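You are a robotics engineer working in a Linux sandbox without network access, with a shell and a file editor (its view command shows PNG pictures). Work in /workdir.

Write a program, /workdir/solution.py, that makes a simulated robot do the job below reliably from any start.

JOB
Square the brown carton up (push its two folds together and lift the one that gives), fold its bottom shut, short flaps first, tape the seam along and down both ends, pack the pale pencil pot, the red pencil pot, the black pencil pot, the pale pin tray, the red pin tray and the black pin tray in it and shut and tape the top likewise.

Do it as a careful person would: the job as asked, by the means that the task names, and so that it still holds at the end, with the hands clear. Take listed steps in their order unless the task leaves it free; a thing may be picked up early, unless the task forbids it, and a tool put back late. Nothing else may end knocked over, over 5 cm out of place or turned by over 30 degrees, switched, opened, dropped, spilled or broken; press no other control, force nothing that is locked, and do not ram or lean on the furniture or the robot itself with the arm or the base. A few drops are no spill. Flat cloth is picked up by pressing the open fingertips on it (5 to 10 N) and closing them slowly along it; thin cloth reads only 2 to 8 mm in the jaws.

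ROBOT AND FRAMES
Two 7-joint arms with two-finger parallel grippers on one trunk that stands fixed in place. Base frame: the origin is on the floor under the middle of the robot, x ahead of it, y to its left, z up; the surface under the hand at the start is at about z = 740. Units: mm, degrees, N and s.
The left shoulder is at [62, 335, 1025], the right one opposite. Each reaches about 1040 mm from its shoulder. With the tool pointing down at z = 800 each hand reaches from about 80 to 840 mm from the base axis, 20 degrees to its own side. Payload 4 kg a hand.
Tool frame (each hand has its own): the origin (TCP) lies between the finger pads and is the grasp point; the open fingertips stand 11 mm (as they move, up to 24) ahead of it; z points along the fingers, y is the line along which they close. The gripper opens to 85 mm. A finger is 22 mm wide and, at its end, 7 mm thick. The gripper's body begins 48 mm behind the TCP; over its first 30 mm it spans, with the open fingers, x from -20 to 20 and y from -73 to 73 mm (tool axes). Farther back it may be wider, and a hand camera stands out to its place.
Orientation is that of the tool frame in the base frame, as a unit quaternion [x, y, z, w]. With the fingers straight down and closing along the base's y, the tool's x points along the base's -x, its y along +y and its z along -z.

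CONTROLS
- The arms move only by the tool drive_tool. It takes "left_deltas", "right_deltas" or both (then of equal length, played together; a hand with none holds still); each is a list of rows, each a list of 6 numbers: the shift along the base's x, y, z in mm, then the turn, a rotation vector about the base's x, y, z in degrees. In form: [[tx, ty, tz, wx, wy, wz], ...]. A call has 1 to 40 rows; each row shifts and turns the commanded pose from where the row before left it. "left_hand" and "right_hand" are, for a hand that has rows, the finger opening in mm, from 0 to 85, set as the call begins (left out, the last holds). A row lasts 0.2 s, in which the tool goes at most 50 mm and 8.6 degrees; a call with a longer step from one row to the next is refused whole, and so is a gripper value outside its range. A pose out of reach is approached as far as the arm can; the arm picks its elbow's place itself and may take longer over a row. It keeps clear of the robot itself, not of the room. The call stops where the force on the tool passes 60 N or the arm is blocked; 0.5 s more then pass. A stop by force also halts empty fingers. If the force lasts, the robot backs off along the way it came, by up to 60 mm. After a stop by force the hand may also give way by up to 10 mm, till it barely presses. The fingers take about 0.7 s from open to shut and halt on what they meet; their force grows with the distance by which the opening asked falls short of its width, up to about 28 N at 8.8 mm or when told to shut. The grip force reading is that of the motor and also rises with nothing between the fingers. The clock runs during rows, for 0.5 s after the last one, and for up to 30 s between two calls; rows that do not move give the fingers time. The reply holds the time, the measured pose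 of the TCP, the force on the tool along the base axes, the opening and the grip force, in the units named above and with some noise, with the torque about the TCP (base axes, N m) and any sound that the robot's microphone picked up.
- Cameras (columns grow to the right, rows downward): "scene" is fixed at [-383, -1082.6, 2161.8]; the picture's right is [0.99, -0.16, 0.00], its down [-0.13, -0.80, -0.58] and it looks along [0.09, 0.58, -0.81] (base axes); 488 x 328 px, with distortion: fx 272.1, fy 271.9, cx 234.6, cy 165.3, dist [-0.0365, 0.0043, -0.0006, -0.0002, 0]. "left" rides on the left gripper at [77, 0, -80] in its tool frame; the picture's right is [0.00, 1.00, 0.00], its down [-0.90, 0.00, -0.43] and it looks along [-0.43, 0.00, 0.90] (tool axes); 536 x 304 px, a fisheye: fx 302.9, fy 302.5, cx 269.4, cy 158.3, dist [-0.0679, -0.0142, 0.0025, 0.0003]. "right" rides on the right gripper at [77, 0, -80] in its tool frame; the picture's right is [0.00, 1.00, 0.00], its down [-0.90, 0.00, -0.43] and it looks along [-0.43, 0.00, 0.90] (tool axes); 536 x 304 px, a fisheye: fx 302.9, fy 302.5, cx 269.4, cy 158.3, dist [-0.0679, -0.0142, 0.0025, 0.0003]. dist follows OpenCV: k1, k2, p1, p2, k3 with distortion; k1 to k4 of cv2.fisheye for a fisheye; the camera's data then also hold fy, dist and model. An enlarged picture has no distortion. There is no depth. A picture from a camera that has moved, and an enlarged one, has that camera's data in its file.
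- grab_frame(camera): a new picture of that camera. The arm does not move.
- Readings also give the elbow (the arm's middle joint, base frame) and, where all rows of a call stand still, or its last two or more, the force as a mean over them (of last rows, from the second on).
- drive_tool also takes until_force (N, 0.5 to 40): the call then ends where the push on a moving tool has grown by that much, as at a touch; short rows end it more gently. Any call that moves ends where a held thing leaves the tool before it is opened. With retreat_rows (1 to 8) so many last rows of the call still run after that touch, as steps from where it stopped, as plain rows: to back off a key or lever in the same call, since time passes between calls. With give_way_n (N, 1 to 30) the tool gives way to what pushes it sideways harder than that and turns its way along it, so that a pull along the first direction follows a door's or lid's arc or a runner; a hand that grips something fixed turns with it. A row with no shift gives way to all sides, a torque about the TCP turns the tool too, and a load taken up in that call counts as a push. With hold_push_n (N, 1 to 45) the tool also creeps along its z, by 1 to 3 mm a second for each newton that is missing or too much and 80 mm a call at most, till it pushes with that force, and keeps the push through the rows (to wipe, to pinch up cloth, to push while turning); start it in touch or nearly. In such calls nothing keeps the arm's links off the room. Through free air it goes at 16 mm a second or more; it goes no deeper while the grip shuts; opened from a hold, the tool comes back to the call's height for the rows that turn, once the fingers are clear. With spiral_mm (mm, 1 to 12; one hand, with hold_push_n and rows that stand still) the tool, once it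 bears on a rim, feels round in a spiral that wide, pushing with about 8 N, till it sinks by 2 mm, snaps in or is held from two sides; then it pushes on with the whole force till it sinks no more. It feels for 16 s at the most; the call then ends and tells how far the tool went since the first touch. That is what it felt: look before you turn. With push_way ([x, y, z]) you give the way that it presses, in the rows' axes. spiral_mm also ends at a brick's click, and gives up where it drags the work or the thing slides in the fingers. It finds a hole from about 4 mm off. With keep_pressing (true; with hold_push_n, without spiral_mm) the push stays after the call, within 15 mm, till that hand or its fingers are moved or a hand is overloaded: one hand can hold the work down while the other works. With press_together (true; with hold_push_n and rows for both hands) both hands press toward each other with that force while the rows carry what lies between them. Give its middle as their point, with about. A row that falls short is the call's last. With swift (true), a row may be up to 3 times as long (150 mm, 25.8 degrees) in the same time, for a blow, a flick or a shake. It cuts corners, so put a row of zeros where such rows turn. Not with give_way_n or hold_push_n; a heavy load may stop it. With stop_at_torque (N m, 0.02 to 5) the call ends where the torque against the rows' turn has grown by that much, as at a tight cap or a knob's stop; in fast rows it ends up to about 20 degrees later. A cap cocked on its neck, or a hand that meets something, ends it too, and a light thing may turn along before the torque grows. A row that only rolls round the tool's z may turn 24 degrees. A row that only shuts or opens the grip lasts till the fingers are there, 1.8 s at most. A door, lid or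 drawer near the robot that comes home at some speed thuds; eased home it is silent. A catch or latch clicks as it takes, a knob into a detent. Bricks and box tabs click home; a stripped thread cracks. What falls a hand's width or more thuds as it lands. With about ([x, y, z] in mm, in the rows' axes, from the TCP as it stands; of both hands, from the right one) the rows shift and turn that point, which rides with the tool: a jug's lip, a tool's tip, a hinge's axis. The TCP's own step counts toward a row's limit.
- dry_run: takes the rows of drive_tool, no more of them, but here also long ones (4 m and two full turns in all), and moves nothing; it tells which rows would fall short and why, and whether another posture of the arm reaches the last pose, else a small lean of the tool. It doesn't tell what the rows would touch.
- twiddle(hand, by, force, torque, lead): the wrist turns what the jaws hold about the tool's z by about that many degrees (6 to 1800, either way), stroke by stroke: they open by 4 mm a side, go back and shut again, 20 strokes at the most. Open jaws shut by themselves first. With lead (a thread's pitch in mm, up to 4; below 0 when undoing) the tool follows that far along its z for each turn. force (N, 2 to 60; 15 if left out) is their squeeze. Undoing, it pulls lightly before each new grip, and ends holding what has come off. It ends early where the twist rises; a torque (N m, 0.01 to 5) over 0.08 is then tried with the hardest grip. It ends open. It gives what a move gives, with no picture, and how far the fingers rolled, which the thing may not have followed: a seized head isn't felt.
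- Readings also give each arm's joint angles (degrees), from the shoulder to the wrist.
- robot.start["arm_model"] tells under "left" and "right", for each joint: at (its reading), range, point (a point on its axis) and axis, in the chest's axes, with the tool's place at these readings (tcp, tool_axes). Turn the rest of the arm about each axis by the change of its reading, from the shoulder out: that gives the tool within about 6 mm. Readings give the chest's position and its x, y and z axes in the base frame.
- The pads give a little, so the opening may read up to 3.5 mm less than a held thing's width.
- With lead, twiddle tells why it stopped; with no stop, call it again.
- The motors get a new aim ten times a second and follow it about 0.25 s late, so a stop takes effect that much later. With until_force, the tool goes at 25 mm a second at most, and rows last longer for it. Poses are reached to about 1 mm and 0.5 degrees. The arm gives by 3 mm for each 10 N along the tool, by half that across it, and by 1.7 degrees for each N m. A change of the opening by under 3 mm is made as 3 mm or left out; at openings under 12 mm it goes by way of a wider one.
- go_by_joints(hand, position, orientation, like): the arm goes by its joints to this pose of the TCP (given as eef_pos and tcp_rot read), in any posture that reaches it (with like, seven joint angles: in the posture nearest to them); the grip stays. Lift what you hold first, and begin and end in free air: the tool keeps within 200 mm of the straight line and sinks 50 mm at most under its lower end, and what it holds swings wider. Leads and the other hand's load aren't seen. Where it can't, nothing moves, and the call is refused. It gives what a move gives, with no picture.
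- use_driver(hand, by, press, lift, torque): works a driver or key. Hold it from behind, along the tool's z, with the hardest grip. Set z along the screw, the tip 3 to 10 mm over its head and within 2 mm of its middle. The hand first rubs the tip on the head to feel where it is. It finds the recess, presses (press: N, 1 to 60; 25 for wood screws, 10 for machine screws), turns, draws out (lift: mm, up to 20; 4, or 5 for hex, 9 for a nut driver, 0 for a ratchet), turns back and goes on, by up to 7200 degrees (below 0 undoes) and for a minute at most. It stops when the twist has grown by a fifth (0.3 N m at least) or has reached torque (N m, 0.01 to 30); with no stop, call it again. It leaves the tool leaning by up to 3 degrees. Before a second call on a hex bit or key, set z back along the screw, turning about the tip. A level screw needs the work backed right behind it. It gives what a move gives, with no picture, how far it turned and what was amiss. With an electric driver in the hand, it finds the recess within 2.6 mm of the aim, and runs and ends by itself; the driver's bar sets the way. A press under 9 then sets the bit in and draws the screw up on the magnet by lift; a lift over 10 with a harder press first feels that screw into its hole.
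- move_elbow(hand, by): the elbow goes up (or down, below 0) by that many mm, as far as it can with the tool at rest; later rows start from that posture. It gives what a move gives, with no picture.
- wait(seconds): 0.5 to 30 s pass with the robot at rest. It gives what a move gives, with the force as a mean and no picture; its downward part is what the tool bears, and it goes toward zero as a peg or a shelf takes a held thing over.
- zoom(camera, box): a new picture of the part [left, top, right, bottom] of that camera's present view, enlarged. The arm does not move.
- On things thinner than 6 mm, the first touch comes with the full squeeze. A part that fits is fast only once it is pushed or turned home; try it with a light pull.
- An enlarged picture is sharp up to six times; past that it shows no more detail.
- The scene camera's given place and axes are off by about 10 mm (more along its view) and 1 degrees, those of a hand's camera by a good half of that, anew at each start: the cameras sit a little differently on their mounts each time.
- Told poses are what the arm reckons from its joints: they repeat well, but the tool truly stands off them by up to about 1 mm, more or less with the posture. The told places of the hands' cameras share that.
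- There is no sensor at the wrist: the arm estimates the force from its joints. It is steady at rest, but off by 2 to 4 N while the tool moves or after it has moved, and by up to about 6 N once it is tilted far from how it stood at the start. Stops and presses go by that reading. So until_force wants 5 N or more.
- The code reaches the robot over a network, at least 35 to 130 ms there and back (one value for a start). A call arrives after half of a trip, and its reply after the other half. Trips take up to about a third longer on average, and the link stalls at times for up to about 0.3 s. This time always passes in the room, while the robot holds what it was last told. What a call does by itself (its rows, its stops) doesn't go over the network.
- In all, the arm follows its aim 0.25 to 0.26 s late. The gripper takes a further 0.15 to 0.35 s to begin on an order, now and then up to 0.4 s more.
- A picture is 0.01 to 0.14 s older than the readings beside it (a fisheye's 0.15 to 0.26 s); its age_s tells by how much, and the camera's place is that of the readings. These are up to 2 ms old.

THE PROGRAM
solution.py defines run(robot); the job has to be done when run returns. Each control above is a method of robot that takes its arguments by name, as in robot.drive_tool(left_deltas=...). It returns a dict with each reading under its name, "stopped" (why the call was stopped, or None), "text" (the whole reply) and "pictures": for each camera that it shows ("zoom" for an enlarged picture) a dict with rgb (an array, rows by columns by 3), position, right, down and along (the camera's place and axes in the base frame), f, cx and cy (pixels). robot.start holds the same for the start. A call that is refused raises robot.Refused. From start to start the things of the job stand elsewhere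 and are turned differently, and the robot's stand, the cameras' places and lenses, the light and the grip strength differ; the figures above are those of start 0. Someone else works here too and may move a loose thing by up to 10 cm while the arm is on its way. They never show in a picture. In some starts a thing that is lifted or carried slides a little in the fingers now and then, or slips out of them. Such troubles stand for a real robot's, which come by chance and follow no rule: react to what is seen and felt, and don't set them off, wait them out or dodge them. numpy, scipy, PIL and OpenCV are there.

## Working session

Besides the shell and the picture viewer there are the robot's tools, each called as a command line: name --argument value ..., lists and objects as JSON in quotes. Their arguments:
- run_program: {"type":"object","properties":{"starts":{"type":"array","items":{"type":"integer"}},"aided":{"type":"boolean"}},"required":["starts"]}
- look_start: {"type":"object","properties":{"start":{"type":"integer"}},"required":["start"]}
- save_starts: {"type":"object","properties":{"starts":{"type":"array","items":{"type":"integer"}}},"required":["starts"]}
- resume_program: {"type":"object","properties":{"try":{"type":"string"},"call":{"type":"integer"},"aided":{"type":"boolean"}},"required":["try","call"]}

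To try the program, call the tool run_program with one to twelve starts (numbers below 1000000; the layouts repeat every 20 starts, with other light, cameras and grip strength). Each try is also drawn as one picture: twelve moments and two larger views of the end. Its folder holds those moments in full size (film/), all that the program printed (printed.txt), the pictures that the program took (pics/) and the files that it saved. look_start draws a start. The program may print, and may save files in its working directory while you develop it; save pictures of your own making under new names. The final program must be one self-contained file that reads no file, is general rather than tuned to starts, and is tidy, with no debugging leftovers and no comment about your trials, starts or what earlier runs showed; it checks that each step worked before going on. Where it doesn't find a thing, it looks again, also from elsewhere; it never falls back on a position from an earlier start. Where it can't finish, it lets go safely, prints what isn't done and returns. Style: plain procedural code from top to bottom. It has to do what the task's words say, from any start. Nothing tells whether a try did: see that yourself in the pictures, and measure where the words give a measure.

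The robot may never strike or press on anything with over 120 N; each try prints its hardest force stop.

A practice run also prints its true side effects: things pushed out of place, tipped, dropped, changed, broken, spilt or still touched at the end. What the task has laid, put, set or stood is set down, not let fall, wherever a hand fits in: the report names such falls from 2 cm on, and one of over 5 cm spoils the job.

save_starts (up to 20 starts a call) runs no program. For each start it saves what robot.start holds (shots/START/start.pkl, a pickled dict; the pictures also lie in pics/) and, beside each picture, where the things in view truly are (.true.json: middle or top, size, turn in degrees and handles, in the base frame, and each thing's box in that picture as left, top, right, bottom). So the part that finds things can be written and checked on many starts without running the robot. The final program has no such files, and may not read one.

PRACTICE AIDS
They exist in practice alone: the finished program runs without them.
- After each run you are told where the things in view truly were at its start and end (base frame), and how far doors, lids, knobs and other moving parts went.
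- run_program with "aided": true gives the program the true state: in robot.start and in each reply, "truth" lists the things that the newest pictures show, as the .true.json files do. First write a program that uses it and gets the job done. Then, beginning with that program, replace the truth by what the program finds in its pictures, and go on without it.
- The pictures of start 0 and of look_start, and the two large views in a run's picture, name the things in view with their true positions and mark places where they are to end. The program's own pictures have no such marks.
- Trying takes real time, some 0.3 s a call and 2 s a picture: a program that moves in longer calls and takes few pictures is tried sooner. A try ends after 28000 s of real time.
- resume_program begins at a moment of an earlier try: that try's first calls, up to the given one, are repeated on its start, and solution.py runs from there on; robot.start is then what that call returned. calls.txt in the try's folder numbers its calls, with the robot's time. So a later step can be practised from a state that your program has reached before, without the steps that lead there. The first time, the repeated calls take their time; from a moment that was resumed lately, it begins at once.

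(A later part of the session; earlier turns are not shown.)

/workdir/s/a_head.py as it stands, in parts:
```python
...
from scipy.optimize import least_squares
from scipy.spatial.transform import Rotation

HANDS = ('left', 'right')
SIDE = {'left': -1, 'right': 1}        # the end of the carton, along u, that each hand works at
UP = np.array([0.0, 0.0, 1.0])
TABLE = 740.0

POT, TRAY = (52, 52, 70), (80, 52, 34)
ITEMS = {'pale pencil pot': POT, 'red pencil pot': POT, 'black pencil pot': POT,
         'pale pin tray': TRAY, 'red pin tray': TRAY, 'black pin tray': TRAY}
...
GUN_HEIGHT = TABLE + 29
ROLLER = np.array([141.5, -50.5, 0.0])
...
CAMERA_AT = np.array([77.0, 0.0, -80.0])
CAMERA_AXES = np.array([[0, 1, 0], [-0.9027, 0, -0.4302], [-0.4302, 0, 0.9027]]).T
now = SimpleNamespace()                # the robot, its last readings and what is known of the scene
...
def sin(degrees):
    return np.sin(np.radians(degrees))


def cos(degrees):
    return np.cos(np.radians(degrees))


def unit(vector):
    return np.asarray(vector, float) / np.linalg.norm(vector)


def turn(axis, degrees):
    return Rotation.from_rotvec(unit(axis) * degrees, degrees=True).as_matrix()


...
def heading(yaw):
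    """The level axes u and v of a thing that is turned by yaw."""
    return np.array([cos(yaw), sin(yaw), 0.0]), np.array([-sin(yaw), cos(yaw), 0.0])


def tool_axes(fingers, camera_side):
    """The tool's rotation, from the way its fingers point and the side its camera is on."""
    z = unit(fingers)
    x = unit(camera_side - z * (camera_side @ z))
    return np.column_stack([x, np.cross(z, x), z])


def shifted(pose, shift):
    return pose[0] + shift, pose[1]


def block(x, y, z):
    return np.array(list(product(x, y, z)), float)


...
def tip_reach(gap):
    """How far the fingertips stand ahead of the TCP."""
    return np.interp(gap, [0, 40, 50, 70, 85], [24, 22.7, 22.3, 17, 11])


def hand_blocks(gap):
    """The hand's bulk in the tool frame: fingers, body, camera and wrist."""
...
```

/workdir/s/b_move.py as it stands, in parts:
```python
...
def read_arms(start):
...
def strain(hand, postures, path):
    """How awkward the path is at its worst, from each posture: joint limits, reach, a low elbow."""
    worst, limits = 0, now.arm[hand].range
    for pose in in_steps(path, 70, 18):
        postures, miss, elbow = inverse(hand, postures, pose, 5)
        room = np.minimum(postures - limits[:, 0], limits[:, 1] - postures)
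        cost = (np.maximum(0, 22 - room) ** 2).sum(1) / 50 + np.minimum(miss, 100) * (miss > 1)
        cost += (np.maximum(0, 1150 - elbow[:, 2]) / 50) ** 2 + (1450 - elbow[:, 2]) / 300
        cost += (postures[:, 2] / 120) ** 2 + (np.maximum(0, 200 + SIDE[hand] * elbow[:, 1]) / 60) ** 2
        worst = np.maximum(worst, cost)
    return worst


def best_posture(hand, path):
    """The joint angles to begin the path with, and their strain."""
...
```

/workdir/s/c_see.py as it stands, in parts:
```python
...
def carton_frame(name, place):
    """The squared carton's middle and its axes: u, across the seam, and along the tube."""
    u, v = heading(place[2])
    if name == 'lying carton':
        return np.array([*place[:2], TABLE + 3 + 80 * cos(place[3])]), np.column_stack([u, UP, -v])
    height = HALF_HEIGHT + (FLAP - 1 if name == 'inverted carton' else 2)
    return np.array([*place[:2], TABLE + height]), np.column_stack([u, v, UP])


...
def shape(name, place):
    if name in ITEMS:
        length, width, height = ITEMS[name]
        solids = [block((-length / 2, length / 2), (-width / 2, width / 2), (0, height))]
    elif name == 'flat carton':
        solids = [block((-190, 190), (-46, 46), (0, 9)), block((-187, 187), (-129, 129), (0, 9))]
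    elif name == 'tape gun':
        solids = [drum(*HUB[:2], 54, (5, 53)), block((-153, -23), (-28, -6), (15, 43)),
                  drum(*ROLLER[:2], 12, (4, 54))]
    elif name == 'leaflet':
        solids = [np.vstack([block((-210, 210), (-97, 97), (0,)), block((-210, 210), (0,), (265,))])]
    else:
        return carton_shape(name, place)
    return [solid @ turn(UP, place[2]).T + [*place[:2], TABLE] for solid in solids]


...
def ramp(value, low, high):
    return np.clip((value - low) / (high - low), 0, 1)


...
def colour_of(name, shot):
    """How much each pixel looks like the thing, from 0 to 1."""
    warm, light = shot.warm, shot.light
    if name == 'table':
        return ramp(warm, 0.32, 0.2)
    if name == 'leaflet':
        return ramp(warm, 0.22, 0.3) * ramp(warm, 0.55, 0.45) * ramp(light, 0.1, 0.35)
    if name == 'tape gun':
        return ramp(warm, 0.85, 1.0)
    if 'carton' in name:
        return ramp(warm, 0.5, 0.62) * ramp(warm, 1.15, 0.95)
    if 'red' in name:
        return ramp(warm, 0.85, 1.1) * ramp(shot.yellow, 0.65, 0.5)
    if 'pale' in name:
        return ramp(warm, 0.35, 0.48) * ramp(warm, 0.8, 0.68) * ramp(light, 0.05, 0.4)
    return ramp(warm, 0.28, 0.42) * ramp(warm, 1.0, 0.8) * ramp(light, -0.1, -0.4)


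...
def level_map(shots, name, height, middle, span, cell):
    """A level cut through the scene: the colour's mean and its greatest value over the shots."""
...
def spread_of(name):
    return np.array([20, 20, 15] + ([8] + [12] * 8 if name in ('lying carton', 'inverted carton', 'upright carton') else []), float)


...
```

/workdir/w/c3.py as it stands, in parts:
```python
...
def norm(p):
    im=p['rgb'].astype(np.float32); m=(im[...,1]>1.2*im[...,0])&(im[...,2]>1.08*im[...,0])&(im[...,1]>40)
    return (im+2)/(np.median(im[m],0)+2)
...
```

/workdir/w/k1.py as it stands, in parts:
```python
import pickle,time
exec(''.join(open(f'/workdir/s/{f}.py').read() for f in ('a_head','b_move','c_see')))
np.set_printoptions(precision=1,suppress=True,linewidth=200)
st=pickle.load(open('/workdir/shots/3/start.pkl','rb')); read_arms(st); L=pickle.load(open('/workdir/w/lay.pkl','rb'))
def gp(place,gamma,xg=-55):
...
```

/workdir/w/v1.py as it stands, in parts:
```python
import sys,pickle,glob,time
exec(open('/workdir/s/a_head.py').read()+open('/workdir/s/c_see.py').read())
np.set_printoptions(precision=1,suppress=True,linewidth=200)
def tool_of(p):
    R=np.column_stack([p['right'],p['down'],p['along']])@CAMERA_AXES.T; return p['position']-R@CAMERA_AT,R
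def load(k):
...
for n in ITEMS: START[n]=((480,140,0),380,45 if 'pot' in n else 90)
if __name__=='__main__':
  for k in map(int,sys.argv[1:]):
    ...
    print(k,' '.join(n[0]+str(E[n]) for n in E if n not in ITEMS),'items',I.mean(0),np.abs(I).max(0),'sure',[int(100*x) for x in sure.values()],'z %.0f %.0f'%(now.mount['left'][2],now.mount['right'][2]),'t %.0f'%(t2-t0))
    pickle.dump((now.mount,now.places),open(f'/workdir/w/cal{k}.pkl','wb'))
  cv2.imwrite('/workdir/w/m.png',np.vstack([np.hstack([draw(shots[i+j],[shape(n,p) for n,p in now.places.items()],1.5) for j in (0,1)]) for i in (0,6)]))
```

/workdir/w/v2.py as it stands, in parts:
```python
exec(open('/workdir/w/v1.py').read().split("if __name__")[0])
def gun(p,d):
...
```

```bash
cd /workdir/s; cat > d_plan.py <<'E'


# ---------------------------------------------------------------- poses of the hands at their work

def holding_at(point, rotation, offset):
    """The pose that has the tool-frame offset at the point."""
    return point - rotation @ np.array(offset, float), rotation


def touching(point, normal, rotation, gap=0, finger=0):
    """The pose with the fingertips (or finger -1 or 1 alone) against a surface."""
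    slope = np.abs(normal @ rotation)
    stand_off = 11 * slope[0] + (3.5 if finger else gap / 2 + 7) * slope[1]
    return holding_at(point + normal * stand_off, rotation, (0, finger * (gap / 2 + 3.5), tip_reach(gap)))


def view_pose(eye, target, picture_down):
    along = unit(np.subtract(target, eye))
    down = unit(picture_down - along * (picture_down @ along))
    return holding_at(np.array(eye, float), np.column_stack([np.cross(down, along), down, along]) @ CAMERA_AXES.T, CAMERA_AT)


def squaring_pose(hand, place, angle, apart=0):
    """Fingertips at a fold of the flat carton, its walls opened by angle; past square, it tips up."""
    u = heading(place[2])[0]
    foot = np.array([*place[:2], TABLE]) + u * np.interp(angle, [10, 70], [30, 110])
    squeeze, tipped = np.interp(angle, [2, 10, 25, 60], [10, 8, 3, 1]) - apart, max(0, angle - 82) * 47 / 53
    wall = angle - tipped
    if hand == 'left':
        lean, overlap = np.interp(angle, [15, 80, 100], [6, 15, 28]), 0
        point = foot - u * (220 * cos(tipped) - squeeze + 3 * sin(wall)) + UP * (2.5 + 220 * sin(tipped))
    else:
        lean, overlap = np.interp(angle, [30, 80, 135], [10, -15, 0]), np.interp(angle, [25, 60], [0, 3])
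        point = foot + u * (160 * cos(wall) - squeeze + 3 * sin(wall)) + UP * (3.1 + 160 * sin(wall))
    out = SIDE[hand] * u
    return holding_at(point, tool_axes(-UP * cos(lean) - out * sin(lean), out), (-11, 0, tip_reach(50) - overlap))


def turning_path(hand, name, place, goal_name, goal, style):
    """A hand's path as it presses on an end wall and rolls the carton a quarter turn away from the robot."""
    lean, roll = style
    start, end = carton_frame(name, place)[0], carton_frame(goal_name, goal)[0]
    u, v = heading(place[2])
    lying = name == 'lying carton'
    skew = place[3] if lying else 0
    up, out = UP * cos(skew) + u * sin(skew), SIDE[hand] * (u * cos(skew) - UP * sin(skew))
    if not lying:
        v, out = v * cos(place[3]) + u * sin(place[3]), SIDE[hand] * (u * cos(place[3]) - v * sin(place[3]))
    back = up * cos(roll) - v * sin(roll)
    rotation = tool_axes(-out * sin(lean) - back * cos(lean), back)
    spot = SIDE[hand] * 110 * u + (25 * up - 8 * v if lying else 8 * up - 25 * v)

    def pose(share, height, stand_off):
        rolled = turn(UP, share * (goal[2] - place[2])) @ turn(u, -90 * share)
        middle = np.r_[(start + share * (end - start))[:2], height]
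        return holding_at(middle + rolled @ (spot + out * stand_off), rolled @ rotation, (11, 0, tip_reach(50)))
    return ([pose(0, start[2], 28), pose(0, start[2], -4)] + [pose(s, TABLE + 235, -4) for s in np.linspace(0, 1, 7)]
            + [pose(1, end[2] + 15, -4), pose(1, end[2], -4), pose(1, end[2], 28)])


def gun_grip(slant):
    """The hand's pose on the handle in the gun's frame, slanted back from the roll's axle."""
    return np.array([-50.0, -17, 2]), tool_axes([sin(slant), 0, -cos(slant)], np.array([1.0, 0, 0]))


def on_lying_gun(place, grip):
    rotation = turn(UP, place[2])
    return np.array([*place[:2], GUN_HEIGHT]) + rotation @ grip[0], rotation @ grip[1]


def on_taping_gun(roller, u, pitch, grip):
    """The hand's pose with the gun's roller at that point and its handle pitched up from -u."""
    nose, back = u * cos(pitch) - UP * sin(pitch), u * sin(pitch) + UP * cos(pitch)
    rotation = np.column_stack([nose, back, np.cross(nose, back)])
    return roller + rotation @ (grip[0] - ROLLER), rotation @ grip[1]


def on_item(name, place, wall, camera_side):
    """The hand's pose astride wall number wall of a pot or tray; walls 0 and 2 are the long ones."""
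    along, out = heading(place[2] + 90 * wall)
    height = TABLE + ITEMS[name][2] - 20 + tip_reach(0)
    return np.array([*place[:2], height]) + 23 * out, tool_axes(-UP, camera_side * along)


# ---------------------------------------------------------------- choosing places and grips

def skin(solids):
    """Points spread over the solids' surfaces."""
    points = []
    for solid in solids:
        if len(solid) == 8:
            edges = solid[[4, 2, 1]] - solid[0]
            grid = block(*[np.linspace(0, 1, min(9, int(np.linalg.norm(edge) / 22) + 2)) for edge in edges])
            solid = solid[0] + grid[(grid % 1 == 0).any(1)] @ edges
        points.append(solid)
    return np.vstack(points)


def hand_skin(poses, gap):
    points = skin(hand_blocks(gap))
    return np.vstack([points @ rotation.T + position for position, rotation in poses])


def obstacles(places):
    """The bounding planes of each solid of these things."""
    return [np.unique(ConvexHull(solid).equations.round(3), axis=0)
            for name, place in places.items() for solid in shape(name, place)]


def others(*names):
    return {name: place for name, place in now.places.items() if name not in names}


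def clearance(points, planes):
    return min((points @ plane[:, :3].T + plane[:, 3]).max(1).min() for plane in planes)


def crowding(points, planes, room):
    """A cost that is 0 with room to spare and 16 at a touch."""
    return (4 * max(0, 1 - clearance(points, planes) / room)) ** 2


def overhang(points):
    """How far the points reach past the table's edge."""
    return (points[:, :2] @ now.table_edges[:, :2].T + now.table_edges[:, 2]).max()


def cheapest(options, preference, *costs):
    """The option with the least sum of its preference and costs, and that sum. Cheap costs come first."""
    best, least = None, np.inf
    for bound in (3, 8, 20, 60, np.inf):
        for option in sorted(options, key=preference):
            total = preference(option)
            for cost in costs:
                if total < min(least, bound):
                    total += cost(option)
            if total < min(least, bound):
                best, least = option, total
        if best is not None:
            return best, least


def between(first, second, count=5):
    return np.linspace(first, second, count)


def parking_place():
    """Where the gun is easy to take up and out of the carton's way, as near its own place as may be."""
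    gun, carton = now.places['tape gun'], now.places['flat carton']
    planes = obstacles(others('tape gun'))
    at_fold = hand_skin([squaring_pose('right', carton, 2, 45)], 50)
    start_room = min(15, clearance(skin(shape('tape gun', gun)), planes))

    def in_the_way(place):
        body = skin(shape('tape gun', place))
        return ((max(0, body[:, 1].max() + 480) / 25) ** 2 + (max(0, overhang(body) + 15) / 4) ** 2
                + crowding(at_fold, obstacles({'tape gun': place}), 10) + crowding(body, planes, 25))

    def sliding(place):
        room = clearance(skin([s for p in between(gun, place) for s in shape('tape gun', p)]), planes)
        return max(0, start_room - 2 - room) ** 2

    def taking(place):
        pose = on_lying_gun(place, gun_grip(50))
        return best_posture('right', [shifted(pose, 320 * UP), pose])[1] / 2
    options = [gun + shift for shift in product(range(-40, 161, 40), range(0, -201, -40), range(0, 46, 15))]
    return cheapest(options, lambda p: (p != gun).any() * (1.5 + np.linalg.norm((p - gun) / [150, 150, 60])),
                    in_the_way, sliding, taking)[0]


def squaring_place():
    """The nearest place for the flat carton where the fingers get at both folds."""
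    carton, planes = now.places['flat carton'], obstacles(others('flat carton'))
    start_room = min(10, clearance(skin(shape('flat carton', carton)), planes))

    def paths(place):
        return {hand: [squaring_pose(hand, place, 2, 16)] + [squaring_pose(hand, place, a) for a in (40, 82, 135)]
                for hand in HANDS}

    def sliding(place):
        room = clearance(skin([s for p in between(carton, place) for s in shape('flat carton', p)]), planes)
        return max(0, start_room - 2 - room) ** 2 + (max(0, overhang(skin(shape('flat carton', place))) - 25) / 5) ** 2
    options = [carton + shift for shift in product(range(-60, 61, 15), range(-90, 91, 15), (-10, 0, 10))]
    return cheapest(options, lambda p: (p != carton).any() * (2 + np.linalg.norm((p - carton) / [40, 40, 10])),
                    lambda p: crowding(hand_skin(sum(paths(p).values(), []), 50), planes, 6), sliding,
                    lambda p: sum(best_posture(hand, path)[1] for hand, path in paths(p).items()) / 4)[0]


def turning_style(hand, name, place, goal_name, goal, planes):
    """How the hand best leans and rolls for a quarter turn of the carton, and the cost of that."""
    def path(style):
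        return turning_path(hand, name, place, goal_name, goal, style)
    return cheapest(list(product((58, 48), (20, 35, 50, 65, 80))), lambda style: (58 - style[0]) / 10,
                    lambda style: crowding(hand_skin(path(style)[:2] + path(style)[-2:], 50), planes, 12),
                    lambda style: best_posture(hand, path(style)[1::3] + path(style)[-1:])[1] / 2)


def carton_at(x, y, yaw, upper=(0, 0, 0, 0), lower=(0, 0, 0, 0)):
    return np.array([x, y, yaw, 0, *upper, *lower], float)


def resting_place(goal):
    """Where the carton lies on its side on its way to standing upright at goal."""
    return carton_at(*goal[:2] + 35 * heading(goal[2])[1][:2], goal[2], lower=goal[8:])


def work_place(name, goal_name):
    """Where to stand the carton: free all round, and within both arms' reach for turning and taping."""
    place, things = now.places[name], others(name)
    planes, leaflet = obstacles(things), obstacles({'leaflet': things['leaflet']})
    upright = goal_name == 'upright carton'
    kept_free = obstacles({'tape gun': now.gun_home})
    gun_hand = hand_skin([on_lying_gun(now.gun_home, gun_grip(0))], 45)

    def taping(goal):
        u, v = heading(goal[2])
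        wrist = goal[:2] - (460 * u + 190 * v)[:2]
        return ((max(0, 110 - wrist[0]) / 25) ** 2 + (max(0, wrist[1] - 80) / 45) ** 2
                + ((goal[0] - 450) / 110) ** 2 + ((goal[1] + 300) / 150) ** 2 + ((goal[2] + 73) / 20) ** 2)

    def footing(goal):
        body = skin(shape(goal_name, goal))
        above = skin([block((-190, 190), (-170, 170), (75, 200))]) @ turn(UP, goal[2]).T + carton_frame(goal_name, goal)[0]
        cost = crowding(body, planes, 50 if upright else 25) + crowding(above, leaflet, 15)
        if upright:
            cost += crowding(body, kept_free, 10) + crowding(gun_hand, obstacles({goal_name: goal}), 8)
            cost += crowding(skin(shape('lying carton', resting_place(goal))), planes, 15)
        return cost + max(0, overhang(body) + 20) ** 2

    def turning(goal):
        stops = [(name, place)] + [('lying carton', resting_place(goal))] * (upright and name != 'lying carton') + [(goal_name, goal)]
        return sum(turning_style(hand, *first, *second, planes)[1]
                   for first, second in zip(stops, stops[1:]) for hand in HANDS) / 2
    lower = (90,) * 4 if upright else (0,) * 4
    options = [carton_at(*p, lower=lower) for p in product(range(340, 601, 20), range(-420, -119, 20), (-90, -80, -70, -60))]
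    shortlist = sorted(sorted(options, key=taping)[:500], key=lambda goal: taping(goal) + footing(goal))[:16]
    return cheapest(shortlist, lambda goal: taping(goal) + footing(goal), turning)
E
sed -i 's/^from scipy.spatial.transform import Rotation/from scipy.spatial import ConvexHull\nfrom scipy.spatial.transform import Rotation/' a_head.py
python3 - <<'E'
s=open('/workdir/s/b_move.py').read()
s=s.replace("""(np.maximum(0, 200 + SIDE[hand] * elbow[:, 1]) / 60) ** 2
""","""(np.maximum(0, 200 + SIDE[hand] * elbow[:, 1]) / 90) ** 2
        cost += (np.maximum(0, 220 - np.linalg.norm(elbow[:, :2] - MAST, axis=1)) / 25) ** 2
""")
open('/workdir/s/b_move.py','w').write(s)
s=open('/workdir/s/a_head.py').read()
s=s.replace("TABLE = 740.0\n","TABLE = 740.0\nMAST = np.array([-60.0, 0.0])          # the post that stands behind and between the arms\n")
open('/workdir/s/a_head.py','w').write(s)
E
cat > ../w/p1.py <<'E'
import pickle,time,sys
exec(''.join(open(f'/workdir/s/{f}.py').read() for f in ('a_head','b_move','c_see','d_plan')))
np.set_printoptions(precision=0,suppress=True,linewidth=200)
st=pickle.load(open('/workdir/shots/3/start.pkl','rb')); read_arms(st); L=pickle.load(open('/workdir/w/lay.pkl','rb'))
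src=open('/workdir/w/v1.py').read().split("if __name__")[0]; exec(src[src.index('def tool_of'):]); import glob
def table_outline(shots):
    _,seen,grid=level_map(shots,'table',TABLE,(550,-200),800,8)
    n,lab,st,_=cv2.connectedComponentsWithStats(cv2.morphologyEx((seen>0.7).astype(np.uint8),cv2.MORPH_OPEN,np.ones((3,3))))
    big=np.isin(lab,1+np.nonzero(st[1:,4]>0.15*st[1:,4].max())[0])
    return ConvexHull(grid[big][:,:2]).equations,grid[big][:,:2]
for k in map(int,sys.argv[1:]):
    shots,tr=load(k); now.mount,now.places=pickle.load(open(f'/workdir/w/cal{k}.pkl','rb')); now.table_edges,pts=table_outline(shots)
    t0=time.time(); now.gun_home=now.places['tape gun']; p=parking_place(); print(k,'table',pts.min(0),pts.max(0),'park',p-now.gun_home,end=' '); now.places['tape gun']=p; t1=time.time()
    c=squaring_place(); print('drag',c-now.places.pop('flat carton'),end=' '); t2=time.time()
    now.places['lying carton']=carton_at(*c[:2]+18*heading(c[2])[0][:2],c[2]); now.places['lying carton'][3]=13
    g,cost=work_place('lying carton','inverted carton'); print('inv',g[:3],'%.1f'%cost,end=' '); t3=time.time()
    del now.places['lying carton']; g[4:8]=90; now.places['inverted carton']=g
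    g,cost=work_place('inverted carton','upright carton'); print('up',g[:3],'%.1f'%cost,'t',np.diff([t0,t1,t2,t3,time.time()]),flush=True)
E
cd ..; python3 - <<'E'
s=open('/workdir/s/c_see.py').read()
s=s.replace("return ramp(warm, 0.32, 0.2)\n","return ramp(warm, 0.32, 0.2) * ramp(shot.yellow, -0.2, -0.12)\n")
open('/workdir/s/c_see.py','w').write(s)
E
export OMP_NUM_THREADS=1; timeout 560 python3 w/p1.py 3 13 5 0 > w/o1.txt 2>&1 & OMP_NUM_THREADS=1 timeout 560 python3 w/p1.py 9 10 4 1 > w/o2.txt 2>&1; wait; cat w/o1.txt w/o2.txt
```

```text
3 table [ 190. -824.] [886. 368.] park [  0. -40.   0.] drag [0. 0. 0.] inv [ 440. -300.  -70.] 1.2 up [ 380. -320.  -80.] 3.6 t [ 0.  0. 11. 46.]
13 table [ 238. -728.] [934. 464.] park [   0. -160.   30.] drag [15.  0.  0.] inv [ 440. -320.  -80.] 2.4 up [ 480. -200.  -70.] 7.6 t [ 3.  0. 15. 19.]
5 table [ 190. -728.] [886. 464.] park [  0. -80.  15.] drag [0. 0. 0.] inv [ 440. -280.  -70.] 2.0 up [ 420. -240.  -70.] 4.8 t [ 1.  0. 13. 30.]
0 table [ 238. -928.] [934. 264.] park [40.  0.  0.] drag [0. 0. 0.] inv [ 440. -280.  -70.] 0.8 up [ 460. -340.  -80.] 3.1 t [ 0.  0.  9. 43.]
9 table [ 294. -728.] [982. 464.] park [   0. -160.    0.] drag [30.  0.  0.] inv [ 440. -340.  -80.] 3.8 up [ 440. -220.  -70.] 5.0 t [ 1.  0. 39. 13.]
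10 table [ 238. -728.] [934. 464.] park [ 40. -40.   0.] drag [  0. -30.   0.] inv [ 460. -280.  -70.] 0.9 up [ 420. -320.  -80.] 2.6 t [ 1.  0. 12. 24.]
4 table [ 238. -728.] [942. 472.] park [  0. -80.  15.] drag [0. 0. 0.] inv [ 460. -280.  -70.] 1.9 up [ 400. -320.  -80.] 2.6 t [ 1.  0. 13. 26.]
1 table [ 286. -896.] [982. 312.] park [  0. -40.   0.] drag [0. 0. 0.] inv [ 440. -340.  -80.] 0.8 up [ 420. -340.  -80.] 2.7 t [ 1.  0. 10. 32.]
```

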